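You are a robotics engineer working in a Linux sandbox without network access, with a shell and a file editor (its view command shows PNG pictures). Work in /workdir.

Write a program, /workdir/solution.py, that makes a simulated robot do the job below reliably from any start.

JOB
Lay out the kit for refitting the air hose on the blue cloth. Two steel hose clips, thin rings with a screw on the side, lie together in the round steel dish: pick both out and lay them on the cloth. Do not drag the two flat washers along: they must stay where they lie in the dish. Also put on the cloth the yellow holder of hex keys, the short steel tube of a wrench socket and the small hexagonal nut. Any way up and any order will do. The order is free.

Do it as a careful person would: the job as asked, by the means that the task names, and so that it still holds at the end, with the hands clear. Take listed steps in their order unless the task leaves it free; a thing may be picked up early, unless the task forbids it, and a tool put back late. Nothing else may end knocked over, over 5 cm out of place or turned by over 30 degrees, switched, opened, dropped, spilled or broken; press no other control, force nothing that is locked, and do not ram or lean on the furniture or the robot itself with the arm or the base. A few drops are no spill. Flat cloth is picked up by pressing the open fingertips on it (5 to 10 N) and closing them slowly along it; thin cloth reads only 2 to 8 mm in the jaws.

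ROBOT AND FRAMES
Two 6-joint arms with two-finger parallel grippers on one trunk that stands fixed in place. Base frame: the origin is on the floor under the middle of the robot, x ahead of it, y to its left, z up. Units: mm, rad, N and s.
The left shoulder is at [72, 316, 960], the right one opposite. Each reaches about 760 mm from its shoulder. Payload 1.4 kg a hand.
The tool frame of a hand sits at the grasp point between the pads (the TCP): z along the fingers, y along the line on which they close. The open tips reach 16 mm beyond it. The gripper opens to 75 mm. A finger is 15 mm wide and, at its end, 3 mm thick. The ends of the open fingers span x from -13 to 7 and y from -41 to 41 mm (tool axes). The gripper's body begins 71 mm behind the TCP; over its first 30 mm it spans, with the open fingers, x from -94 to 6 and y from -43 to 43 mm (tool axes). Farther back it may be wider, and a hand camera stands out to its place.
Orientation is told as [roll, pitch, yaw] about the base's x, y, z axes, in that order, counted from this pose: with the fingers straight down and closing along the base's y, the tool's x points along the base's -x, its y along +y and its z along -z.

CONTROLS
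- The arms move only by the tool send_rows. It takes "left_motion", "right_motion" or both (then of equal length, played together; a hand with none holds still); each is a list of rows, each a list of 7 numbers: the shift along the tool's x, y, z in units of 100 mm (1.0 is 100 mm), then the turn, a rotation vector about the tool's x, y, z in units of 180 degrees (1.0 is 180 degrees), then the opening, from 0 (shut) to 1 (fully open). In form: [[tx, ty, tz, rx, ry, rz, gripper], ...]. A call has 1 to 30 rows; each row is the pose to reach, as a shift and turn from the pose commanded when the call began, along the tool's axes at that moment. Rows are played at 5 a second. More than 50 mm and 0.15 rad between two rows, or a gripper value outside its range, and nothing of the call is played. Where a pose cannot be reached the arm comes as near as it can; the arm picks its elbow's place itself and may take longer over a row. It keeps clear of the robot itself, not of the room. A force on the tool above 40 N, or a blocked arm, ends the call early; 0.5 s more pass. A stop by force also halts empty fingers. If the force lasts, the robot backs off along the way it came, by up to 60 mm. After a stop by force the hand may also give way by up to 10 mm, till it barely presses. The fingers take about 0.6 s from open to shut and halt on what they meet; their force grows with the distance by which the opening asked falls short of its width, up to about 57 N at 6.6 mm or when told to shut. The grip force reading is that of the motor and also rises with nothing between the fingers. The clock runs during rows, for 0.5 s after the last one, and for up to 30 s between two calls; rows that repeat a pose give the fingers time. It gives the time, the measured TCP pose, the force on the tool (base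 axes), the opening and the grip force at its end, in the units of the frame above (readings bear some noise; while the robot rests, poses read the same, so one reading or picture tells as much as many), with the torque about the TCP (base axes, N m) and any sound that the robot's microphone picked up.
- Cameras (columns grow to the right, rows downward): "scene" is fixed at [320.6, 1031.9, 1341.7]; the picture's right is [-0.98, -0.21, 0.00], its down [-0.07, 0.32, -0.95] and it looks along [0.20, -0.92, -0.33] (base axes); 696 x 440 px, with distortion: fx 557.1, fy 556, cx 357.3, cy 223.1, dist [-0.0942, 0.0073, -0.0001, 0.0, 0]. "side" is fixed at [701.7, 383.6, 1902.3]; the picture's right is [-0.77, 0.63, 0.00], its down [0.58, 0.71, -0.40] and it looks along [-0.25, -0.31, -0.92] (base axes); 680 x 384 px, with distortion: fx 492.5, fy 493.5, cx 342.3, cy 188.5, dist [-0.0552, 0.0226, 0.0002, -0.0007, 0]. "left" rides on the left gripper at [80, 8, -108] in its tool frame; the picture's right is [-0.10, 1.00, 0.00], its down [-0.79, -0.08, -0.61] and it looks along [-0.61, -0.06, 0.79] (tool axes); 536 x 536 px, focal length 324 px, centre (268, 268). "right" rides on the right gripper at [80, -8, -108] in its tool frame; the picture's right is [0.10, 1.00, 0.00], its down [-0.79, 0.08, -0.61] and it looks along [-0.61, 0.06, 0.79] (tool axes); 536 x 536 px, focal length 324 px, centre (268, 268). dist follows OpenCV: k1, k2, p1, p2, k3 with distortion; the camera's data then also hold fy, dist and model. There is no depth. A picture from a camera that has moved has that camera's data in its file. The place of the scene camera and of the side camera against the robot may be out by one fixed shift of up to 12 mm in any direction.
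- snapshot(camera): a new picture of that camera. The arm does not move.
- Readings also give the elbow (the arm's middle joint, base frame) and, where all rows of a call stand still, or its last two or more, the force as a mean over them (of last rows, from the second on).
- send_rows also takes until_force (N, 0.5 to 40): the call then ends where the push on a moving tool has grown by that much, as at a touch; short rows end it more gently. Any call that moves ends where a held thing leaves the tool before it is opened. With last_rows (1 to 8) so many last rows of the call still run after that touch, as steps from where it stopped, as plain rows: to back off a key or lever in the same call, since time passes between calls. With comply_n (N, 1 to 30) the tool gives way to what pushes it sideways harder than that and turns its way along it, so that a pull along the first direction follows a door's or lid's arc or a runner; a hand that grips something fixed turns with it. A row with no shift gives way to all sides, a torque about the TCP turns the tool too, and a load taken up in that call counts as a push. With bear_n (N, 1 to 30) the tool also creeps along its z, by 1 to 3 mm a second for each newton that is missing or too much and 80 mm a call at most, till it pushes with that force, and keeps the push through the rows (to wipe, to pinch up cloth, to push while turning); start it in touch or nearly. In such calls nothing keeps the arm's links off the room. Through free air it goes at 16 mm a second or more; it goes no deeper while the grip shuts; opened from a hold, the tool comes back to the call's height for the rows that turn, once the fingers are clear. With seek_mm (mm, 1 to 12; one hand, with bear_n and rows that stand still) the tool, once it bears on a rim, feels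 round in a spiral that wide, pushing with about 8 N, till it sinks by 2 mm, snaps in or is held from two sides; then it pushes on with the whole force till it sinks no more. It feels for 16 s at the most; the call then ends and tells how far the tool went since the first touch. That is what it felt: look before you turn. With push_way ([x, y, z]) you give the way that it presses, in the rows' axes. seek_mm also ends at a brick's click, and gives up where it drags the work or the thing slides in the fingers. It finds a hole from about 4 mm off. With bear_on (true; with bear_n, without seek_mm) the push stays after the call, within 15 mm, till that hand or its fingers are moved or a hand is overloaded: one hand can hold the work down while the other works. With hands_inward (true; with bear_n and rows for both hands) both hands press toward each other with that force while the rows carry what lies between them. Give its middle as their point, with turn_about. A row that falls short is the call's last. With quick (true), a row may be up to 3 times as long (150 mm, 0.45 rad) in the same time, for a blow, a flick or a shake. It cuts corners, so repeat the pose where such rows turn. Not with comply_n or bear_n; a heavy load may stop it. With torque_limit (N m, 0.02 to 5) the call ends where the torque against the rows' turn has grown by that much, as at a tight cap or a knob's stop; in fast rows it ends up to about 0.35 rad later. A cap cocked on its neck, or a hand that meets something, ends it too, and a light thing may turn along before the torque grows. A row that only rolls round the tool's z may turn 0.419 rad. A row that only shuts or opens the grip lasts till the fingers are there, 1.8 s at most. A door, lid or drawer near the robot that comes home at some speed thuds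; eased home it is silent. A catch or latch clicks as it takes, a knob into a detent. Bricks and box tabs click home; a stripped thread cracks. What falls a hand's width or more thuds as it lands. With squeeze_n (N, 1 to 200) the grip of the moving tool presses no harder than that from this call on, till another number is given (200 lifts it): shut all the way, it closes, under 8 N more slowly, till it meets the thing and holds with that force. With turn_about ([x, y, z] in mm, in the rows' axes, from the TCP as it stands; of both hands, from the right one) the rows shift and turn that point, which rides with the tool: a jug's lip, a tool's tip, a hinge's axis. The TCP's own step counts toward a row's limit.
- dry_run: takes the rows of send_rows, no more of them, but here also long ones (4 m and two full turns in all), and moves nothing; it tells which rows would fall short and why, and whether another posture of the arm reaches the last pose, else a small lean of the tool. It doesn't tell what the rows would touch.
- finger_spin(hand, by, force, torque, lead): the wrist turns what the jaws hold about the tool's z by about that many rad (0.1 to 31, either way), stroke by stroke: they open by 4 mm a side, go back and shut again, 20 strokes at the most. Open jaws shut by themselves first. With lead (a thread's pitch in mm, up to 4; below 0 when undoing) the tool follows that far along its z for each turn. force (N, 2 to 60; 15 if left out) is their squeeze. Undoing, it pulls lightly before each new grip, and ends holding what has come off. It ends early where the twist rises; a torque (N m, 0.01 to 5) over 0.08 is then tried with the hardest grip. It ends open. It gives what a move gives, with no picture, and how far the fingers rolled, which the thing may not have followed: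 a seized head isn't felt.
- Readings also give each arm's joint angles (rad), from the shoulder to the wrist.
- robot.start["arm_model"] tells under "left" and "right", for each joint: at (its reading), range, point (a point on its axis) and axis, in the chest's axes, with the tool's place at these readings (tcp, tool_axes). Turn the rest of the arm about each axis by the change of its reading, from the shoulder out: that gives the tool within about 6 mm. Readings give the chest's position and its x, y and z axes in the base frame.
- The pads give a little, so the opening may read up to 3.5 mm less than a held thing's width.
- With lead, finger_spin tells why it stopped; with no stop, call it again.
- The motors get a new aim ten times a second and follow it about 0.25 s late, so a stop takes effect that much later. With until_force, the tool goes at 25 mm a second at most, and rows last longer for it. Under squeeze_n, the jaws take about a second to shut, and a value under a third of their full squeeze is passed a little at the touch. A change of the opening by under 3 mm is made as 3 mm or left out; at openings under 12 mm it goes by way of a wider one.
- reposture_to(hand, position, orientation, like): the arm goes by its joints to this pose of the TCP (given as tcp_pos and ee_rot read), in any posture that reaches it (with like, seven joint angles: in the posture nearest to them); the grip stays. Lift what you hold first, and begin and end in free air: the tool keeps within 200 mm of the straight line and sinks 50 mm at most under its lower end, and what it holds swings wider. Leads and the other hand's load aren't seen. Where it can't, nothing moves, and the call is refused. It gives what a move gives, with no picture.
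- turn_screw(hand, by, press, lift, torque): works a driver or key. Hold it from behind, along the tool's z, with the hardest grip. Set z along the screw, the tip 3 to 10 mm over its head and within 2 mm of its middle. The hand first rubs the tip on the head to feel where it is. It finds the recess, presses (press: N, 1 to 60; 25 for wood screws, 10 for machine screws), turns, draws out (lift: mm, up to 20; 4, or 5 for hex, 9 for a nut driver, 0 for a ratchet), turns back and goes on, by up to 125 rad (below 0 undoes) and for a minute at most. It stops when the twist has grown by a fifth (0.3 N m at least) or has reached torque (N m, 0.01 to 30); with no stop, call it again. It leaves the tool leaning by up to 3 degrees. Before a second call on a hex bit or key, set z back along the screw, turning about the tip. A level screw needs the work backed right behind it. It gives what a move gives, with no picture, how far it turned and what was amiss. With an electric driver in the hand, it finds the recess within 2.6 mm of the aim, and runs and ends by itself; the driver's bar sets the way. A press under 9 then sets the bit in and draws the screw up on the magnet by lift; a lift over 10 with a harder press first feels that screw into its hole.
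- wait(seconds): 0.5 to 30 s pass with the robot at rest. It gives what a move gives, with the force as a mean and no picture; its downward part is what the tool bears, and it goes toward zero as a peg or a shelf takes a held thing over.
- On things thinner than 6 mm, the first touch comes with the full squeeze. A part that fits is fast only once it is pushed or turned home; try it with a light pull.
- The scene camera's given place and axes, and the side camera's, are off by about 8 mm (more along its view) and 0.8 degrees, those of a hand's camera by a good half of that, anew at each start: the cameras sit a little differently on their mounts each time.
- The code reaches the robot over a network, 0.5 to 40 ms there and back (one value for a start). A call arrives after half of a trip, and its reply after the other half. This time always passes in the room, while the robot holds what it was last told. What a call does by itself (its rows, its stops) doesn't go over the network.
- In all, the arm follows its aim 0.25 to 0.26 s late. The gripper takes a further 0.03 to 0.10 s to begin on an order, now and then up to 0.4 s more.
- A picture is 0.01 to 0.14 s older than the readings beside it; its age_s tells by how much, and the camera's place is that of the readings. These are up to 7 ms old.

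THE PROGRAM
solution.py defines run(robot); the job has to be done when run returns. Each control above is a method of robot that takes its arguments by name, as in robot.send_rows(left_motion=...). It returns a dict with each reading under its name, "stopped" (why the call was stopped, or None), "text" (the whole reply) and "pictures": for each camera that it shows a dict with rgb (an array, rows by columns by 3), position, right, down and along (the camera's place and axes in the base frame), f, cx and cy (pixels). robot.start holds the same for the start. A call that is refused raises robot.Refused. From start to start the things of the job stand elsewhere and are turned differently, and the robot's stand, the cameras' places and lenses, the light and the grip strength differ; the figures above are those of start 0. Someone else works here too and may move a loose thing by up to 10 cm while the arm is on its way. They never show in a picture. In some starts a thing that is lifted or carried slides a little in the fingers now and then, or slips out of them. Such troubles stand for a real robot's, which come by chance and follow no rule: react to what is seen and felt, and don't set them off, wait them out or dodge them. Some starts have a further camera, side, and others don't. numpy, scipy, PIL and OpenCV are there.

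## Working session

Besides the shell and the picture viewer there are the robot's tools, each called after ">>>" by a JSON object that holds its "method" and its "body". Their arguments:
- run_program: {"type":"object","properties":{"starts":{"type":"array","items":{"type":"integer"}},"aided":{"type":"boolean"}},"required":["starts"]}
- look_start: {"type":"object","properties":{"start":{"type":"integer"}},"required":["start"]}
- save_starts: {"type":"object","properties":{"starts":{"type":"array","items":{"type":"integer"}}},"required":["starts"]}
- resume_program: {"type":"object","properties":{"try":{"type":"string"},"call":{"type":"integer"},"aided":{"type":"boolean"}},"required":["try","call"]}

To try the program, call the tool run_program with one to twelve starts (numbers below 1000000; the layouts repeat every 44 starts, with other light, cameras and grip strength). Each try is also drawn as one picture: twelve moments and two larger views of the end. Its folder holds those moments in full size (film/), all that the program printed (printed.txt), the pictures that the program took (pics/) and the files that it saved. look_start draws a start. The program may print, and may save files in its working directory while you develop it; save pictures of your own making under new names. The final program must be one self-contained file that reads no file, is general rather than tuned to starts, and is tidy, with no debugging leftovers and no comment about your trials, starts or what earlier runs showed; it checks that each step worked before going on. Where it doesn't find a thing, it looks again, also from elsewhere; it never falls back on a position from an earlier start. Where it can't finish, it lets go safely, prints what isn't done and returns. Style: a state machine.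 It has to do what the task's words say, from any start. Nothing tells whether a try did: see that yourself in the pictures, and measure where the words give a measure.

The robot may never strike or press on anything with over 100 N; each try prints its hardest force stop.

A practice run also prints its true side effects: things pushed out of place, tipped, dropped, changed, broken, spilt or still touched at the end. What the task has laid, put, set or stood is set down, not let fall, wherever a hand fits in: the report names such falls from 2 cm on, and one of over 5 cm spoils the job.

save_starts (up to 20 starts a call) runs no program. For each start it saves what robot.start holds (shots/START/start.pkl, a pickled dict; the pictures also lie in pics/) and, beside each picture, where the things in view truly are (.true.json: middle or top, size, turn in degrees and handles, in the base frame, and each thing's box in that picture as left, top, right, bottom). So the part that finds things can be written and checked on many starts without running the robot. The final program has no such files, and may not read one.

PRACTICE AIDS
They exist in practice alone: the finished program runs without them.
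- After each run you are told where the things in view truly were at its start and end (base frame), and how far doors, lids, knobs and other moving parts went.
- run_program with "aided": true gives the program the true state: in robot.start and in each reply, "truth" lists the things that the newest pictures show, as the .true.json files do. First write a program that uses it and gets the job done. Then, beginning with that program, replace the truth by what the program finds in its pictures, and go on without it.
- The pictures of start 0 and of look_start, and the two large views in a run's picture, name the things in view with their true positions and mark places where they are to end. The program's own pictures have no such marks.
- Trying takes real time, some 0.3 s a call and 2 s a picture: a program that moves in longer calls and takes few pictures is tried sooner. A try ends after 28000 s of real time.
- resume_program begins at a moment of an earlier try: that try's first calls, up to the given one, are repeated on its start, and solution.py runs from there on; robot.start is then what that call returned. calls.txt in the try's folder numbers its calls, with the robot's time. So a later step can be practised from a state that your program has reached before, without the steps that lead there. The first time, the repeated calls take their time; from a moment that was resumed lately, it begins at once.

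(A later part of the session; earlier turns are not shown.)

```bash
cd /workdir && ls -la . src && cat src/a_core.py src/b_arm.py
```

```text
.:
total 212
drwxr-xr-x  9 agent agent  4096 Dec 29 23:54 .
drwxr-xr-x 22 root  root   4096 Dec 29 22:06 ..
-rw-r--r--  1 agent agent  1897 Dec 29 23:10 ana1.py
-rw-r--r--  1 agent agent   569 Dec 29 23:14 ana2.py
-rw-r--r--  1 agent agent  2101 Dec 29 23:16 ana3.py
-rw-r--r--  1 agent agent  1018 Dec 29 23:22 ana4.py
-rw-r--r--  1 agent agent  1793 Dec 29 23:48 ds.py
-rw-r--r--  1 agent agent   921 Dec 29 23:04 exp1.py
-rw-r--r--  1 agent agent  1285 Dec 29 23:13 exp2.py
-rw-r--r--  1 agent agent  3620 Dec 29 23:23 exp3.py
-rw-r--r--  1 agent agent  1740 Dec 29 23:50 exp4.py
-rw-r--r--  1 agent agent  1805 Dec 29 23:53 exp5.py
-rw-r--r--  1 agent agent  1897 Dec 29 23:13 exp_base.py
-rw-r--r--  1 agent agent  1614 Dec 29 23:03 kin.py
-rw-r--r--  1 agent agent   315 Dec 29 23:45 lay.py
drwxr-xr-x  2 agent agent  4096 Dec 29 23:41 mine
-rw-r--r--  1 agent agent   471 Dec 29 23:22 mont.py
drwxr-xr-x  2 agent agent  4096 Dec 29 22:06 pics
drwxr-xr-x 26 agent agent  4096 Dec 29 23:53 runs
drwxr-xr-x 60 agent agent  4096 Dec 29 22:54 shots
-rw-r--r--  1 agent agent 11077 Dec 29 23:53 solution.py
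drwxr-xr-x  2 agent agent  4096 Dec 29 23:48 src
drwxr-xr-x  2 agent agent  4096 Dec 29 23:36 src_old
drwxr-xr-x  3 agent agent  4096 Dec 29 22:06 start0
-rw-r--r--  1 agent agent   429 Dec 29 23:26 t1.py
-rw-r--r--  1 agent agent  1260 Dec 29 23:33 t10.py
-rw-r--r--  1 agent agent  1617 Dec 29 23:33 t11.py
-rw-r--r--  1 agent agent   388 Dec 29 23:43 t12.py
-rw-r--r--  1 agent agent   611 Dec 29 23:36 t13.py
-rw-r--r--  1 agent agent   795 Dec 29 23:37 t14.py
-rw-r--r--  1 agent agent  1940 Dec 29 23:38 t15.py
-rw-r--r--  1 agent agent   925 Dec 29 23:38 t16.py
-rw-r--r--  1 agent agent  2102 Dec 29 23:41 t17.py
-rw-r--r--  1 agent agent  1583 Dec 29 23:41 t18.py
-rw-r--r--  1 agent agent  1250 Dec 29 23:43 t19.py
-rw-r--r--  1 agent agent   916 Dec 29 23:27 t2.py
-rw-r--r--  1 agent agent  1228 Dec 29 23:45 t20.py
-rw-r--r--  1 agent agent  1130 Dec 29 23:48 t21.py
-rw-r--r--  1 agent agent   772 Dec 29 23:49 t22.py
-rw-r--r--  1 agent agent  1117 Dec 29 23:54 t23.py
-rw-r--r--  1 agent agent   803 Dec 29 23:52 t24.py
-rw-r--r--  1 agent agent   517 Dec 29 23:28 t3.py
-rw-r--r--  1 agent agent  1800 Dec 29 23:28 t4.py
-rw-r--r--  1 agent agent   307 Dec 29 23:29 t5.py
-rw-r--r--  1 agent agent   373 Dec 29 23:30 t6.py
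-rw-r--r--  1 agent agent   698 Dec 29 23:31 t7.py
-rw-r--r--  1 agent agent  1884 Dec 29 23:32 t8.py
-rw-r--r--  1 agent agent   766 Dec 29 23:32 t9.py
-rw-r--r--  1 agent agent   696 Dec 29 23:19 t_kin.py
-rw-r--r--  1 agent agent   510 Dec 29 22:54 tools_list.py
-rw-r--r--  1 agent agent  1123 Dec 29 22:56 tools_list2.py

src:
total 52
drwxr-xr-x 2 agent agent 4096 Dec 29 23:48 .
drwxr-xr-x 9 agent agent 4096 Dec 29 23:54 ..
-rw-r--r-- 1 agent agent 4627 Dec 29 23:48 a_core.py
-rw-r--r-- 1 agent agent 3326 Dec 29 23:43 b_arm.py
-rw-r--r-- 1 agent agent 6676 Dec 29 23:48 c_view.py
-rw-r--r-- 1 agent agent 2819 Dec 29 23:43 d_cloth.py
-rw-r--r-- 1 agent agent 3167 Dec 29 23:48 e_shapes.py
-rw-r--r-- 1 agent agent 8345 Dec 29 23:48 f_things.py
-rw-r--r-- 1 agent agent  916 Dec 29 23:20 x_log.py
from collections import namedtuple
from functools import cached_property

import cv2
import numpy as np
from scipy.optimize import least_squares
from scipy.spatial.transform import Rotation

BENCH_Z = 880.0
FULL_OPENING = 75.0
TIP = np.array([6.0, 0.0, 16.0])
FINGERS_DOWN = np.diag([-1.0, 1.0, -1.0])
FINGER = np.array([[[x, y, z] for x in (0, -depth) for y in (0, thick)]
                   for z, depth, thick in ((0, 13, 3), (-22, 26, 7), (-55, 50, 22), (-72, 60, 26))], float)
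UP = np.array([0.0, 0.0, 1.0])
rad = np.radians


def turn(rotation_vector):
    return Rotation.from_rotvec(rotation_vector).as_matrix()


def turn_between(a, b):
    """The rotation vector, in a's own axes, that takes the axes a to b."""
    return Rotation.from_matrix(a.T @ b).as_rotvec()


def hand_axes(yaw, lean, roll=0.0):
    """Tool axes of a hand that faces yaw, leans forward by lean and is rolled about its heading."""
    angles = np.stack(np.broadcast_arrays(yaw, roll, -np.asarray(lean)), -1)
    return Rotation.from_euler("ZXY", angles).as_matrix() @ FINGERS_DOWN


def heading(angle):
    angle = np.asarray(angle, float)
    return np.stack([np.cos(angle), np.sin(angle), np.zeros_like(angle)], -1)


def dot(a, b):
    return np.sum(a * b, axis=-1)


def norm(a):
    return np.linalg.norm(a, axis=-1)


class Kinematics:
    """Closed-form joint angles of one arm; a pose is a fingertip place and the tool's axes."""

    def __init__(self, start, side):
        model = start["arm_model"][side]
        real = [i for i, axis in enumerate(model["axis"]) if any(axis)]
        chest = np.array(start["chest axes"]).T
        points = np.array(model["point"])[real] @ chest.T + start["chest position"]
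        axes = np.array(model["axis"])[real] @ chest.T
        tool = Rotation.from_matrix(chest @ np.array(model["tool_axes"]).T).as_matrix()
        tip = chest @ model["tcp"] + start["chest position"] + tool @ TIP
        wrist = points[5] + axes[5] * dot(points[4] - points[5], axes[5])
        self.base = np.array([points[0][0], points[0][1], points[1][2]])
        self.wrist_in_tool = tool.T @ (wrist - tip)
        self.shoulder_out = norm(points[1] - self.base)
        self.links = norm(np.diff([points[1], points[2], points[3], wrist], axis=0))
        angles, own_axes, _ = self.solve(tip, tool)
        ends = np.array(model["range"])[real] - np.array(model["at"])[real, None]
        self.limits = np.sort(angles[:, None] + ends * np.sign(dot(own_axes, axes))[:, None], axis=1)
        self.limits[2, 0] = 0.0

    def solve(self, tip, tool):
        """Joint angles (the elbow's is 0 when stretched), joint axes and points on those axes."""
        upper, fore, last = self.links
        wrist = tip + tool @ self.wrist_in_tool
        away = wrist - self.base
        swing = np.arctan2(away[..., 1], away[..., 0])
        out, across = heading(swing), heading(swing + np.pi / 2)
        x, y, z = np.moveaxis(tool, -1, 0)
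        pitch = np.arctan2(dot(z, out), z[..., 2]) % (2 * np.pi)
        link = out * np.sin(pitch)[..., None] + UP * np.cos(pitch)[..., None]
        shoulder = self.base + out * self.shoulder_out
        span = wrist - last * link - shoulder
        bend = np.arccos(np.clip((dot(span, span) - upper**2 - fore**2) / (2 * upper * fore), -1, 1))
        rise = np.arctan2(dot(span, out), span[..., 2]) - np.arctan2(fore * np.sin(bend), upper + fore * np.cos(bend))
        elbow = shoulder + upper * (out * np.sin(rise)[..., None] + UP * np.cos(rise)[..., None])
        fifth = np.cross(across, link)
        angles = [swing, rise, bend, pitch - rise - bend, -np.arcsin(np.clip(dot(z, across), -1, 1)),
                  np.arctan2(-dot(fifth, y), dot(fifth, x))]
        axes = np.broadcast_arrays(UP, across, across, across, fifth, z)
        points = np.broadcast_arrays(self.base, shoulder, elbow, shoulder + span, wrist, wrist)
        return np.stack(angles, -1), np.stack(axes, -2), np.stack(points, -2)

    def reaches(self, tip, tool, bend=0.45, margin=0.08):
        angles = self.solve(tip, tool)[0]
        inside = (angles > self.limits[:, 0] + margin) & (angles < self.limits[:, 1] - margin)
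        return inside.all(-1) & (angles[..., 2] > bend)

    def jacobian(self, tip, tool):
        """Shift (rows 0-2) and turn (rows 3-5) of the fingertips for each error: three shifts, six joint angles."""
        _, axes, points = self.solve(tip, tool)
        return np.c_[np.eye(6, 3), np.vstack([np.cross(axes, tip - points).T, axes.T])]

    def bearing(self, place):
        away = np.asarray(place) - self.base
        return np.arctan2(away[..., 1], away[..., 0])


def angles_of(tool, near_yaw):
    """Yaw (the one nearest to near_yaw), lean and roll of the tool's axes."""
    yaw, roll, back = Rotation.from_matrix(tool @ FINGERS_DOWN).as_euler("ZXY")
    return np.array([near_yaw + (yaw - near_yaw + np.pi) % (2 * np.pi) - np.pi, -back, roll])


class Arm(Kinematics):
    """One arm. Its poses are [x, y, z, yaw, lean, roll] of the fingertips, corrected by what its camera saw."""

    def __init__(self, robot, side):
        super().__init__(robot.start, side)
        self.robot, self.side = robot, side
        self.reading = robot.start
        self.errors = np.zeros(9)
        self.opening = FULL_OPENING
        self.command = self.read_pose()
        self.camera_shift = np.zeros(3)
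        self.white = np.ones(3)
        self.stopped = None

    def read_pose(self):
        tool = Rotation.from_euler("xyz", self.reading[self.side + "_ee_rot"]).as_matrix() @ FINGERS_DOWN
        return self.reading[self.side + "_tcp_pos"] + tool @ TIP, tool

    def corrected(self, tip, tool, sign=1):
        error = self.jacobian(tip, tool) @ self.errors * sign
        return tip + error[:3], turn(error[3:]) @ tool

    def as_read(self, pose):
        tip, tool = pose[:3], hand_axes(*pose[3:])
        guess = self.corrected(tip, tool, -1)
        error = self.jacobian(*guess) @ self.errors
        return tip - error[:3], turn(-error[3:]) @ tool

    def as_pose(self, tip, tool):
        tip, tool = self.corrected(tip, tool)
        return np.r_[tip, angles_of(tool, self.bearing(tip))]

    @property
    def pose(self):
        return self.as_pose(*self.read_pose())

    @property
    def aim(self):
        return self.as_pose(*self.command)

    @property
    def width(self):
        return self.reading[self.side + "_grip_width"]

    def play(self, poses, **options):
        """Sends poses (as read) as rows; False if the call was stopped."""
        for first in range(0, len(poses), 30):
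            tip0, tool0 = self.command
            rows = [[*(tool0.T @ (tip - tool @ TIP - tip0) + TIP) / 100, *turn_between(tool0, tool) / np.pi,
                     self.opening / FULL_OPENING] for tip, tool in poses[first:first + 30]]
            self.reading = self.robot.send_rows(**{self.side + "_motion": np.array(rows).tolist()}, **options)
            self.command = poses[first:first + 30][-1]
            self.stopped = self.reading["stopped"]
            if self.stopped or norm(self.read_pose()[0] - self.command[0]) > 20:
                self.command = self.read_pose()
            if self.stopped:
                return False
        return True

    def move(self, *waypoints, step=40.0, **options):
        """Goes through the waypoints in straight lines, by at most step mm a row."""
        poses, here = [], self.aim
        for there in waypoints:
            there = np.array(there, float)
            rows = max(1, np.ceil(norm(there[:3] - here[:3]) / step), np.ceil(np.abs(there[3:] - here[3:]).sum() / 0.13))
            poses += [self.as_read(here + (there - here) * k / rows) for k in range(1, int(rows) + 1)]
            here = there
        return self.play(poses, **options)

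    def set_opening(self, opening, **options):
        self.opening = float(np.clip(opening, 0, FULL_OPENING))
        return self.play([self.command] * 2, **options)
```

```bash
cd /workdir && cat src/c_view.py src/d_cloth.py src/e_shapes.py
```

```text
class View:
    """A hand camera's picture, with the place that the arm's present calibration gives it."""

    def __init__(self, arm, picture):
        self.arm, self.rgb, self.width = arm, picture["rgb"], arm.width
        self.focal, self.centre = picture["f"], np.array([picture["cx"], picture["cy"]]) - 0.5
        self.read_tip, self.read_tool = arm.read_pose()
        self.jacobian = arm.jacobian(self.read_tip, self.read_tool)
        self.mount_place = self.read_tool.T @ (picture["position"] - self.read_tip)
        self.mount_axes = self.read_tool.T @ np.array([picture[k] for k in ("right", "down", "along")]).T
        self.blurred = {}
        self.locate()

    def locate(self):
        error = self.jacobian @ self.arm.errors
        self.tip, self.tool = self.read_tip + error[:3], turn(error[3:]) @ self.read_tool
        self.place = self.tip + self.tool @ (self.mount_place + self.arm.camera_shift)
        self.axes = self.tool @ self.mount_axes

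    def project(self, points):
        local = (points - self.place) @ self.axes
        return local[..., :2] / np.maximum(local[..., 2:], 1.0) * self.focal + self.centre

    def rays(self, pixels):
        flat = (pixels - self.centre) / self.focal
        return np.concatenate([flat, np.ones_like(flat[..., :1])], -1) @ self.axes.T

    def on_plane(self, pixels, height):
        rays = self.rays(pixels)
        return self.place + rays * ((height - self.place[2]) / np.minimum(rays[..., 2], -1e-3))[..., None]

    @cached_property
    def clear(self):
        """1 where the hand's own fingers and body do not hide the room."""
        mask = np.ones(self.rgb.shape[:2], np.uint8)
        for side in (-1, 1):
            for part in (FINGER[:2], FINGER[1:]):
                corners = (part.reshape(-1, 3) + [0, self.width / 2, 0]) * [1, side, 1]
                pixels = self.project(self.tip + corners @ self.tool.T)
                cv2.fillConvexPoly(mask, cv2.convexHull(np.round(pixels).astype(np.int32)), 0)
        mask[int(self.project(self.tip + self.tool @ FINGER[-1, 0])[1]):] = 0
        return cv2.erode(mask, np.ones((7, 7), np.uint8), borderValue=0)

    @cached_property
    def hues(self):
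        """How blue and how yellow each pixel is, with the bench taken as grey."""
        red, green, blue = cv2.split(cv2.GaussianBlur(self.rgb / self.arm.white, (0, 0), 0.8).astype(np.float32))
        return (blue - red) / (blue + red + 40), (np.minimum(red, green) - blue) / (np.minimum(red, green) + blue + 40)

    @cached_property
    def slope(self):
        """The brightness gradient as complex numbers, in units of what counts as a clear edge."""
        grey = np.log(cv2.GaussianBlur(self.rgb.mean(2, dtype=np.float32), (0, 0), 0.8) + 30)
        slope = (cv2.Scharr(grey, -1, 1, 0) + 1j * cv2.Scharr(grey, -1, 0, 1)) / 32
        return slope / (0.01 + 2 * np.median(np.abs(slope[:250]))) * self.clear

    def edges(self, blur):
        """Per pixel: edge direction without sign (doubled angle), with sign, and whether the pixel is seen."""
        if blur not in self.blurred:
            signed = self.slope / np.sqrt(np.abs(self.slope)**2 + 1)
            field = np.dstack([signed**2, signed]).astype(np.complex64).view(np.float32)
            self.blurred[blur] = cv2.GaussianBlur(field, (0, 0), blur)
        return self.blurred[blur]

    @cached_property
    def busy(self):
        """How rich in edges the surroundings of each pixel are, 0 to 1."""
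        strength = np.abs(self.slope)**2
        return cv2.GaussianBlur(strength / (strength + 4), (0, 0), 5)

    @cached_property
    def spots(self):
        """Pixels at which something stands out from the bench."""
        peaks = (self.busy == cv2.dilate(self.busy, np.ones((15, 15)))) & (self.busy > 0.04)
        return np.argwhere(peaks)[:, ::-1].astype(float)

    def patches(self, mask, least_area):
        """Outlines (pixels) of a mask's patches, each with a flag for the points that no finger or border cuts."""
        mask = cv2.morphologyEx(mask.astype(np.uint8) & self.clear, cv2.MORPH_OPEN, np.ones((3, 3), np.uint8))
        inner = cv2.erode(self.clear, np.ones((5, 5), np.uint8))
        outlines = [c[:, 0] for c in cv2.findContours(mask, cv2.RETR_EXTERNAL, cv2.CHAIN_APPROX_NONE)[0]
                    if cv2.contourArea(c) >= least_area]
        return [(c.astype(float), inner[c[:, 1], c[:, 0]] > 0) for c in outlines]


def white_point(views):
    """The camera's colour cast, from the bench that fills most of its pictures."""
    pixels = np.vstack([v.rgb[:200:4, ::4].reshape(-1, 3) for v in views]).astype(float)
    pixels = pixels[(pixels.min(1) > 50) & (pixels.max(1) < 240)]
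    return np.median(pixels / pixels.mean(1, keepdims=True), axis=0)


def sample(image, pixels):
    """The image's values at sub-pixel places, 0 outside of it."""
    flat = pixels.reshape(-1, 2).astype(np.float32)
    spare = -len(flat) % 1024
    grid = np.pad(flat, ((0, spare), (0, 0))).reshape(-1, 1024, 2)
    values = cv2.remap(image, grid, None, cv2.INTER_LINEAR)
    return values.reshape(-1, *image.shape[2:])[:len(flat)].reshape(*pixels.shape[:-1], *image.shape[2:])


def find_fingertips(views):
    """Pixels of the two open fingers' tips, and how clearly they stand out (0 to 1)."""
    view = views[0]
    grey = np.percentile([v.rgb.mean(2) for v in views], 70, axis=0).astype(np.float32)
    grey = np.log(cv2.GaussianBlur(grey, (0, 0), 0.7) + 10)
    tips, scores = [], []
    for side in (-1, 1):
        outline = np.array([[-12, 0, 0], [0, 0, 0], [0, 2.9, 0], [1, 6, -20]]) + [0, view.width / 2, 0]
        outline = view.project(view.tip + (outline * [1, side, 1]) @ view.tool.T)
        spots, normals = [], []
        for a, b, count in zip(outline, outline[1:], (10, 6, 12)):
            spots += list(np.linspace(a, b, count))
            normals += [np.array([b[1] - a[1], a[0] - b[0]]) / norm(b - a) * side] * count
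        shifts = np.stack(np.meshgrid(*[np.arange(-24, 24, 0.34)] * 2), -1).reshape(-1, 1, 2)
        step = sample(grey, spots + 1.2 * np.array(normals) + shifts) - sample(grey, spots - 1.2 * np.array(normals) + shifts)
        score = np.tanh(step / 0.8).mean(1)
        tips.append(outline[1:3].mean(0) + shifts[score.argmax(), 0])
        scores.append(score.max())
    return np.array(tips), min(scores)


def camera_shift(view, tips):
    """How far the camera truly sits from its given place on the hand (tool axes), told by the fingertips."""
    rays = view.rays(tips) @ view.tool
    ranges = np.linalg.lstsq(np.c_[-rays[0], rays[1]], [0, view.width + 2.9, 0], rcond=None)[0]
    return -(rays * ranges[:, None]).mean(0) - view.mount_place


CLOTH_SIDE, CLOTH_TOP = 200.0, 2.0
ERROR_SIZES = np.r_[3, 3, 3, rad([1, 1.5, 2, 3, 3, 3])]


def cloth_corners(cloth):
    """Corners of the cloth at [x, y, yaw]."""
    centre = np.array([cloth[0], cloth[1], BENCH_Z + CLOTH_TOP])
    return centre + heading(cloth[2] + rad([45, 135, 225, 315])) * CLOTH_SIDE / np.sqrt(2)


def cloth_outline(view):
    """The free border (pixels) of the largest light blue patch that could be the cloth, and its bounding rectangle."""
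    best, best_area = None, 5000
    for outline, free in view.patches(view.hues[0] > 0.12, 1200):
        points = view.on_plane(outline, BENCH_Z).astype(np.float32)[:, :2].copy()
        centre, size, yaw = cv2.minAreaRect(points)
        area = cv2.contourArea(points)
        if area > best_area and max(size) < 2.2 * CLOTH_SIDE and 380 < centre[0] < 900 and free.sum() > 60:
            best, best_area = (outline[free][::6], np.r_[centre, rad(yaw)], area * free.mean()**2), area
    return best


def inside_by(view, pixels, corners):
    """How many pixels each of the pixels lies inside the picture of a convex polygon."""
    local = (corners - view.place) @ view.axes
    normals = np.cross(local, np.roll(local, -1, 0))
    normals *= (np.sign(normals @ local.mean(0)) / norm(normals[:, :2]))[:, None]
    return (np.c_[pixels - view.centre, np.full(len(pixels), view.focal)] @ normals.T).min(1)


def robust_fit(misfit, start, prior=lambda x: x, scales=(30, 6, 1.5)):
    """Least squares on misfits in pixels, which heeds the large ones less and less."""
    x = np.array(start, float)
    for scale in scales:
        def residuals(x):
            miss = misfit(x)
            return np.r_[np.sign(miss) * np.sqrt(np.log1p((miss / scale)**2)) * scale / 3, prior(x)]
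        x = least_squares(residuals, x, max_nfev=25).x
    return x, np.median(np.abs(misfit(x)))


def calibrate(arms, views):
    """Fits the arms' reading errors so that all views show one flat square cloth. Returns that cloth."""
    seen = [(view, *found) for view in views if (found := cloth_outline(view))]
    if not seen:
        return None
    first = max(seen, key=lambda s: s[3])[2]

    def apply(x):
        for k, arm in enumerate(arms):
            arm.errors = x[3 + 9 * k:12 + 9 * k] * ERROR_SIZES
        return first + x[:3] * [40, 40, 0.3]

    def misfit(x):
        corners = cloth_corners(apply(x))
        for view, *_ in seen:
            view.locate()
        return np.concatenate([inside_by(view, pixels, corners) + 0.5 for view, pixels, *_ in seen])

    x, miss = robust_fit(misfit, np.zeros(3 + 9 * len(arms)))
    cloth = apply(x)
    for view in views:
        view.locate()
    calibrate.info = miss, [(v.arm.side[0], round(float(np.median(np.abs(inside_by(v, p, cloth_corners(cloth))))), 1)) for v, p, *_ in seen]
    return cloth


def arc(radius, height, count, first=0.0, sweep=2 * np.pi, dark_inside=False):
    """Edge samples [point, tangent, dark on the left] along a level circle."""
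    angles = first + sweep * (np.arange(count) + 0.5) / count
    return np.c_[radius * heading(angles) + UP * height, heading(angles + np.pi / 2), np.full(count, dark_inside)]


def line(a, b, count, dark_inside=False):
    points = a + (b - a) * (np.arange(count)[:, None] + 0.5) / count
    return np.c_[points, np.tile([*(b - a) / norm(b - a), dark_inside], (count, 1))]


def tube(radius, low, high, eye):
    """The edges of an upright cylinder that are seen from the eye."""
    toward = np.arctan2(eye[1], eye[0])
    half = np.arccos(min(1.0, radius / norm(eye[:2])))
    sides = [line(radius * heading(toward + a) + UP * low, radius * heading(toward + a) + UP * high, 10) for a in (-half, half)]
    ends = [arc(radius, z, 20) if open_to_view else arc(radius, z, 10, toward - half, 2 * half)
            for z, open_to_view in ((low, eye[2] < low), (high, eye[2] > high))]
    return np.vstack(sides + ends)


def match(view, edges, axes, places, blur):
    """How well (0 to 1) the picture shows a shape's edges at each of some neighbouring places."""
    middle = places.mean(0)
    samples = edges((view.place - middle) @ axes)
    points = samples[:, :3] @ axes.T
    ahead = points + 0.1 * samples[:, 3:6] @ axes.T
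    normals = (view.project(middle + ahead) - view.project(middle + points)) @ [1j, -1]
    normals /= np.abs(normals) + 1e-9
    weights = np.where(samples[:, 6:] > 0, np.c_[0 * normals, normals], np.c_[normals**2, 0 * normals])
    pixels = view.project(places[:, None] + points)
    found = sample(view.edges(blur), pixels).reshape(len(places), -1) @ weights.view(float).ravel()
    return found / np.maximum(sample(view.clear, pixels).sum(1), 0.7 * len(samples))


def steps(reach, step):
    return np.arange(-round(reach / step), round(reach / step) + 1) * step


def grid(centre, reach, step):
    return centre + np.stack(np.meshgrid(steps(reach, step), steps(reach, step), [0.0]), -1).reshape(-1, 3)


def search(view, edges, tilt, place, reach, yaws, depth):
    """Best score, place and yaw of a shape within reach of a place, and within depth along the line of sight."""
    distance = norm(place - view.place)
    pixel, stretch = distance / view.focal, distance / norm(edges(view.place - place)[:, :3]).max()
    step = max(1.5 * pixel, reach / 12)
    while True:
        sight = (place - view.place) / norm(place - view.place)
        places = np.vstack([grid(place + sight * along, reach, step) for along in steps(depth, step * stretch)])
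        blur = 2.5 if step > 2.5 * pixel else 1.3 if step > 0.9 * pixel else 0.7
        scores = np.array([match(view, edges, turn(UP * yaw) @ tilt, places, blur) for yaw in yaws])
        k, n = np.unravel_index(scores.argmax(), scores.shape)
        if step < 0.4 * pixel:
            return scores[k, n], places[n], yaws[k]
        if len(yaws) > 1:
            yaws = yaws[k] + (yaws[1] - yaws[0]) * np.array([-0.5, 0, 0.5])
        place, reach, depth, step = places[n], step, min(depth, step * stretch), step / 2
```

```bash
cd /workdir && cat src/f_things.py src/x_log.py ds.py lay.py; cat exp3.py; cat exp5.py
```

```text
STANDING, LYING = np.eye(3), turn([0, np.pi / 2, 0])
ANY_YAW = rad(np.arange(0, 360, 10))
Rest = namedtuple("Rest", "tilt middle yaws")
Wall = namedtuple("Wall", "a b inner outer top")


class Thing:
    """A thing as last seen: its middle, its yaw, the side it rests on and how well the picture matched."""
    name, rests, radius = "", (), 0.0
    sure, opening, held_width = 0.5, 0.0, (0.0, 0.0)
    rolls = (0.0,)

    def __init__(self, score, place, yaw, rest):
        self.score, self.place, self.yaw, self.rest = score, np.array(place, float), yaw, rest

    @classmethod
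    def find(cls, view, foot, reach, depth=0.0, rests=None):
        """The best match near a point of the surface that the thing would rest on."""
        return max((cls(*search(view, cls.edges, rest.tilt, foot + UP * rest.middle, reach, rest.yaws, depth), rest)
                    for rest in rests or cls.rests), key=lambda thing: thing.score)

    @property
    def foot(self):
        return self.place - UP * self.rest.middle

    @property
    def top(self):
        return self.place[2] + self.rest.middle

    @property
    def upright(self):
        return self.rest is self.rests[0]

    def moved(self, shift, spin=0.0):
        return type(self)(self.score, self.place + shift, self.yaw + spin, self.rest)

    def walls(self):
        """The room it takes: from inner to outer around the line from a to b, up to top."""
        return [Wall(self.place, self.place, -np.inf, self.radius, self.top)]

    def outline(self):
        """Points all round its foot."""
        points = np.vstack([end + heading(ANY_YAW[::3]) * wall.outer for wall in self.walls() for end in wall[:2]])
        points[:, 2] = self.foot[2]
        return points

    def grips(self):
        """Ways to take it: the point between the fingers (from its middle), the hand's yaw and a cost."""
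        return [(np.zeros(3), self.yaw + yaw, 0.0) for yaw in self.grip_yaws()]


class Nut(Thing):
    name, radius = "hexagonal nut", 10.0
    rests = (Rest(STANDING, 4.0, rad([0, 20, 40])),
             Rest(LYING @ turn(UP * rad(30)), 8.3, rad(np.arange(0, 360, 20))))
    sure, opening, held_width = 0.52, 42.0, (3.0, 22.0)

    @staticmethod
    def edges(eye):
        corners = heading(rad(np.arange(0, 420, 60))) * 9.6
        facing = dot(heading(rad(np.arange(30, 390, 60))), eye) > 8 + 0.1 * norm(eye)
        edges = [arc(4, 3.9 * np.sign(eye[2]), 14, dark_inside=eye[2] > 0)]
        for a, b, front, before in zip(corners, corners[1:], facing, np.roll(facing, 1)):
            edges += [line(a + UP * z, b + UP * z, 4) for z in (-3.3, 3.3) if front or z * eye[2] > 0]
            edges += [line(a - UP * 3.3, a + UP * 3.3, 2)] * bool(front or before)
        return np.vstack(edges)

    def grip_yaws(self):
        return ANY_YAW[::6] if self.upright else ANY_YAW[::9]


class Socket(Thing):
    name, radius = "wrench socket", 14.0
    rests = (Rest(STANDING, 14.0, (0.0,)), Rest(LYING, 9.1, rad(np.arange(0, 360, 15))))
    sure, opening, held_width = 0.46, 44.0, (12.0, 32.0)

    @staticmethod
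    def edges(eye):
        groove = arc(9.1, -4.1, 8, np.arctan2(eye[1], eye[0]) - 1.2, 2.4)
        mouth = [arc(6.6, 14, 14, dark_inside=True)] if eye[2] > 14 else []
        return np.vstack([tube(9.1, -14.1, 13.4, eye), groove, *mouth])

    def walls(self):
        along = heading(self.yaw) * (0 if self.upright else 7)
        return [Wall(self.place - along, self.place + along, -np.inf, 10.0, self.top)]

    def grip_yaws(self):
        return ANY_YAW if self.upright else ANY_YAW[::9]


class Clip(Thing):
    """Its middle is the ring's, and its yaw points to the screw."""
    name, radius, ring = "hose clip", 29.0, 20.1
    rests = (Rest(STANDING, 6.0, (0.0,)),)
    sure, opening, held_width = 0.4, 17.0, (-2.0, 14.0)

    @classmethod
    def edges(cls, eye):
        return np.vstack([arc(cls.ring, 4.5, 44), arc(cls.ring, -5, 30)])

    @staticmethod
    def screw_edges(eye):
        section = ((23, 6), (26, 5.5), (28, 3), (28.3, -1), (28, -5.3)) if eye[0] > 0 else ((21, 6), (24, 6), (27, 5))
        along = [line(np.array([x, -7.0, z]), np.array([x, 7.0, z]), 5) for x, z in section]
        ends = [line(np.array([22.0, y, 5.0]), np.array([27.0, y, 5.0]), 4) for y in (-8, 8)]
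        return np.vstack(along + ends)

    @classmethod
    def find(cls, view, foot, reach, depth=0.0, rests=None):
        clip = super().find(view, foot, reach, depth)
        clip.yaw = max(ANY_YAW, key=lambda yaw: match(view, cls.screw_edges, turn(UP * yaw), clip.place[None], 1.3)[0])
        return clip

    def walls(self):
        screw, along = self.place + heading(self.yaw) * 24, heading(self.yaw + np.pi / 2) * 11
        return [Wall(self.place, self.place, self.ring - 1, self.ring + 1, self.top),
                Wall(screw - along, screw + along, -np.inf, 5.0, self.top)]

    def grips(self):
        """The ring's wall is pinched, with one finger inside."""
        return [(heading(yaw + side) * (self.ring - 1), yaw, 0.0) for yaw in ANY_YAW for side in (-np.pi / 2, np.pi / 2)]


class Washer(Thing):
    name, radius = "washer", 12.0
    rests = (Rest(STANDING, 1.5, (0.0,)),)
    sure = 0.48

    @staticmethod
    def edges(eye):
        return np.vstack([arc(11.8, 1.3, 24), arc(6.2, 1.3, 14)])


class Dish(Thing):
    name, radius, floor_radius, floor_height = "steel dish", 76.0, 62.7, 14.0
    rests = (Rest(STANDING, 21.0, (0.0,)),)
    sure = 0.45

    @classmethod
    def edges(cls, eye):
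        far_side = np.arctan2(eye[1], eye[0]) + rad(65)
        return np.vstack([arc(74, 20, 72), arc(cls.floor_radius, cls.floor_height - 21, 48, far_side, rad(230))])

    def walls(self):
        return [Wall(self.place, self.place, self.floor_radius + 3 * k, self.radius, self.top - 9 * (2 - k)) for k in range(3)]


class Holder(Thing):
    name, radius = "holder of hex keys", 55.0
    rests = (Rest(STANDING, 14.0, ()), Rest(turn([np.pi / 2, 0, 0]), 18.0, ()))
    sure, opening, held_width = 0.5, 66.0, (22.0, 56.0)
    rolls = rad([0, -10, 10, -18, 18, -25, 25, -32, 32])
    corners = np.array([[x, y, z] for x in (-52, 52) for y in (-18, 18) for z in (-13.5, 13.5)])

    @classmethod
    def find(cls, view, foot, reach, depth=0.0, rests=None):
        """Fits a box to the yellow near that point: both must reach equally far in every direction of the picture."""
        patches = [(outline, free) for outline, free in view.patches(view.hues[1] > 0.16, 30)
                   if norm(view.on_plane(outline.mean(0), foot[2] + 14) - foot) < reach + cls.radius]
        if not patches:
            return cls(0.0, foot, 0.0, cls.rests[0])
        pixels, free = (np.concatenate(part) for part in zip(*patches))
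        ways = heading(ANY_YAW)[:, :2].T
        extent = (pixels @ ways).max(0)
        whole = ~((pixels[~free] @ ways) > extent - 3).any(0)
        sight = view.rays(pixels.mean(0)) / norm(view.rays(pixels.mean(0)))

        def fitted(rest, yaw):
            def holder(x):
                place = view.on_plane(pixels.mean(0), foot[2] + rest.middle) + [x[0], x[1], 0] + sight * x[3] * depth
                return cls(0.0, place, x[2], rest)

            def misfit(x):
                box = holder(x).place + cls.corners @ (turn(UP * x[2]) @ rest.tilt).T
                beyond = (view.project(box) @ ways).max(0) - extent - 0.5
                return np.where(whole, beyond, np.minimum(beyond, 0))

            x = least_squares(lambda x: np.r_[misfit(x), 3 * x[3]], [0, 0, yaw, 0], loss="soft_l1", max_nfev=30).x
            found = holder(x)
            miss = np.abs(misfit(x)).mean() * norm(found.place - view.place) / view.focal
            found.score = min(1.0, whole.mean() / 0.6) / (1 + miss / 2)
            return found

        return max((fitted(rest, yaw) for rest in rests or cls.rests for yaw in rad([0, 45, 90, 135])),
                   key=lambda thing: thing.score + 0.08 * thing.upright)

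    def walls(self):
        along = heading(self.yaw) * 40
        return [Wall(self.place - along, self.place + along, -np.inf, 18.5 if self.upright else 15.0, self.top)]

    def grips(self):
        return [(heading(self.yaw) * along, self.yaw + half + rad(skew), abs(along) / 20 + abs(skew) / 4)
                for along in (0, -15, 15) for half in (0, np.pi) for skew in (0, -8, 8, -16, 16)]


import pickle, time
class Logged:
    def __init__(s, robot):
        s.r = robot; s.start = robot.start; s.Refused = robot.Refused; s.log = []; s.tag = 'start'; s.last = {}; s.note('start', {}, robot.start)
    def note(s, name, kw, rep):
        d = {k: v for k, v in rep.items() if k not in ('text', 'pictures')}
        if name != 'snapshot': s.last = dict(d); s.last.pop('truth', None)
        d = {**s.last, **d}
        d['pictures'] = {c: {**p, 'rgb': cv2.imencode('.png', p['rgb'])[1]} for c, p in rep.get('pictures', {}).items()} if name != 'start' else {}
        d['call'] = name; d['kw'] = kw; d['tag'] = s.tag; d['text'] = rep.get('text', '')[:300]
        s.log.append(d)
    def __getattr__(s, name):
        f = getattr(s.r, name)
        def g(**kw):
            rep = f(**kw); s.note(name, kw, rep); return rep
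        return g
    def save(s):
        pickle.dump(s.log, open('log.pkl', 'wb'))
import pickle,glob,sys,os
for f in ['a_core','b_arm','c_view','d_cloth','e_shapes','f_things','g_plan','h_job']:
    if os.path.exists(f'src/{f}.py'): exec(open(f'src/{f}.py').read())
from mont import montage
np.set_printoptions(precision=1,suppress=True,linewidth=200)
class Fake: pass
def load(f):
    L=pickle.load(open(f+'/log.pkl','rb')); r=Fake(); r.start=L[0]
    A={h:Arm(r,h) for h in('left','right')}; V=[]; T=[]
    for i,l in enumerate(L):
        for h,p in l['pictures'].items():
            if h not in A: continue
            A[h].reading=l; v=View(A[h],{**p,'rgb':cv2.imdecode(p['rgb'],1)}); v.tag=l['tag']; v.truth=l.get('truth',[]); v.i=i; v.run=f; V.append(v)
        if l['tag']=='until4':
            h='left' if 'left_motion' in l['kw'] else 'right'; A[h].reading=l; T.append((h,A[h].read_pose()))
    return A,V,T,L
RUNS=sorted(glob.glob('runs/00[67]_*'))
def prep(f):
    A,V,T,L=load(f)
    for h in A:
        vs=[v for v in V if v.arm.side==h and v.tag=='survey']
        t,s=find_fingertips(vs); A[h].camera_shift=camera_shift(vs[0],t); A[h].white=white_point(vs)
    for v in V: v.locate()
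    return A,V,T,L
def cal(f):
    A,V,T,L=prep(f); c=calibrate(list(A.values()),[v for v in V if v.tag in('survey','cloth')])
    for v in V: v.locate()
    return A,V,L,c
def draw(im,v,edges,tilt,place,yaw,col=(255,0,0),S=1,o=(0,0)):
    axes=turn(UP*yaw)@tilt; s=edges((v.place-place)@axes)
    for p in v.project(place+s[:,:3]@axes.T): cv2.circle(im,tuple(np.round(((p-o+0.5)*S-0.5)*16).astype(int)),24,col,-1,cv2.LINE_AA,4)
def crop(v,place,R,S):
    p=np.round(v.project(place)).astype(int); o=p-R
    im=cv2.copyMakeBorder(v.rgb,300,300,300,300,0)[o[1]+300:o[1]+300+2*R,o[0]+300:o[0]+300+2*R]
    return cv2.resize(im,None,fx=S,fy=S,interpolation=cv2.INTER_CUBIC),o
from ds import *
import json
LAY={}
for n in range(60):
    for p in glob.glob(f'shots/{n}/**/*.true.json',recursive=True):
        J=json.load(open(p)); J=J['things'] if isinstance(J,dict) else J
        for t in J: LAY.setdefault(n%44,{}).setdefault(t['name'],t)
START=pickle.load(open('shots/0/start.pkl','rb'))

def view_pose(arm, target, distance, lean, swing=0.0):
    yaw = arm.bearing(target) + swing
    for lean in np.arange(lean, rad(60), rad(2)):
        tool = hand_axes(yaw, lean)
        ray = tool @ np.array([-np.sin(rad(16)), 0, np.cos(rad(16))])
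        tip = target - ray * distance - tool @ (np.array([80, 0, -108]) - TIP)
        if arm.reaches(tip, tool, 0.35): return np.r_[tip, yaw, lean, 0]

def run(robot):
    robot = Logged(robot)
    A = {h: Arm(robot, h) for h in ('left', 'right')}
    T = robot.start['truth']; get = lambda n: [t for t in T if t['name'] == n]
    rng = np.random.default_rng(int(robot.start['pictures']['scene']['position'][0] * 10) % 100000)
    try:
        park = {}
        for h, a in A.items():
            s = 1 if h == 'left' else -1
            p = a.aim; park[h] = np.r_[a.base[:2] + heading(s * rad(40))[:2] * 270, 1040, s * rad(40), rad(15), 0]
            a.move(p + [-8, 0, 110, 0, 0, 0], park[h])
        for h, a in A.items():
            s = 1 if h == 'left' else -1
            for r, lean, azs in ((380, 20, (38, -2, -42)), (580, 32, (-35, -2, 30))):
                for az in azs:
                    t = a.base + heading(s * rad(az)) * r; t[2] = BENCH_Z
                    robot.tag = 'survey'; a.move(view_pose(a, t, 330, rad(lean))); robot.snapshot(camera=h)
                    for t in robot.log[-1]['truth']:
                        if not any(u['name'] == t['name'] and u['centre'] == t['centre'] for u in T): T.append(t)
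            C = np.array(get('shop cloth')[0]['centre'])
            if norm((C - a.base)[:2]) < 800:
                robot.tag = 'cloth'; a.move(view_pose(a, C, 330, rad(25))); robot.snapshot(camera=h)
            for name in ('hose clip', 'nut', 'socket', 'hex key set'):
                t = get(name)[rng.integers(len(get(name)))]; c = np.array(t['centre']); c[2] = t['foot_top_z'][0]
                r = norm((c - a.base)[:2])
                if r > (670 if name == 'hex key set' and h == 'right' else 605): continue
                robot.tag = name; sw = rng.uniform(-0.5, 0.5); yaw = a.bearing(c) + sw
                if abs(c[1] - a.base[1]) > 450: continue
                a.move(view_pose(a, c, 230, rad(20), sw)); robot.snapshot(camera=h)
                for lean in np.arange(rad(rng.uniform(10, 25)), rad(48), rad(2)):
                    if a.reaches(c, hand_axes(yaw, lean)) and a.reaches(c + UP * 70, hand_axes(yaw, lean), 0.3): break
                else: continue
                a.opening = {'hose clip': 22, 'nut': 40, 'socket': 42, 'hex key set': 65}[name]
                for dz in (70, {'hose clip': 32, 'nut': 26, 'socket': 46, 'hex key set': 46}[name]):
                    a.move(np.r_[c + UP * dz, yaw, lean, 0], step=25); robot.snapshot(camera=h)
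                a.opening = 75; a.move(np.r_[c + UP * 80, yaw, lean, 0])
            if TOUCH:
                G = np.array([[x, a.base[1] + y, BENCH_Z] for x in range(420, 560, 20) for y in range(-200, 200, 20)])
                O = np.array([t['centre'] for t in T if t['centre'][2] > 870]); rr = np.array([140 if t['name'] == 'shop cloth' else max(t.get('size', [0])) / 2 for t in T if t['centre'][2] > 870])
                g = G[(norm((G[:, None] - O)[..., :2]) - rr).min(1).argmax()]
                yaw = a.bearing(g); lean = rad(30); P = lambda z: np.r_[g + UP * z, yaw, lean, 0]
                robot.tag = 'go'; a.opening = 40; a.move(P(90), P(20))
                robot.tag = 'until4'; a.move(P(-20), step=5, until_force=4); robot.tag = 'go'
                a.opening = 75; a.move(P(90))
            a.move(park[h])
    finally:
        robot.save()


def run(robot):
    robot = Logged(robot)
    A = {h: Arm(robot, h) for h in ('left', 'right')}
    T = robot.start['truth']; get = lambda n: [t for t in T if t['name'] == n]
    try:
        for h, a in A.items():
            s = 1 if h == 'left' else -1
            a.move(a.aim + [-8, 0, 110, 0, 0, 0], np.r_[a.base[:2] + heading(s * rad(40))[:2] * 270, 1040, s * rad(40), rad(15), 0])
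        a = A['right']; C = np.array(get('shop cloth')[0]['centre']); yaw = a.bearing(C)
        for r, lean, azs in ((380, 20, (38, -2, -42)), (580, 32, (-35, -2, 30))):
            for az in azs:
                t = a.base + heading(-rad(az)) * r; t[2] = BENCH_Z
                robot.tag = 'survey'; a.move(view_pose(a, t, 330, rad(lean))); robot.snapshot(camera='right')
        for lean, z in ((22, 1000), (36, 960)):
            for bend in (80, 60, 50, 42, 36, 30, 24, 18):
                r = max(r for r in range(300, 700) if a.reaches(np.r_[a.base[:2] + heading(yaw)[:2] * r, z], hand_axes(yaw, rad(lean)), rad(bend), -0.05) or r == 300)
                robot.tag = f'b{bend}'; a.move(np.r_[a.base[:2] + heading(yaw)[:2] * r, z, yaw, rad(lean), 0], step=25); robot.snapshot(camera='right')
            a.move(np.r_[a.base[:2] + heading(yaw)[:2] * 400, 1000, yaw, rad(lean), 0])
        for g, lean in (([400., -280, 880], 20), ([585., -250, 880], 32)):
            P = lambda z: np.r_[g + UP * z, 0, rad(lean), 0]
            robot.tag = 'go'; a.opening = 40; a.move(P(90), P(35))
            robot.tag = 'bear'; a.play([a.command] * 20, bear_n=3, push_way=list(a.command[1].T @ -UP))
            a.command = a.read_pose(); robot.tag = 'lift'
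            for k in range(7): a.play([(a.command[0] + UP * 2, a.command[1])] * 2)
            robot.tag = 'go'; a.move(P(90))
    finally:
        robot.save()
```

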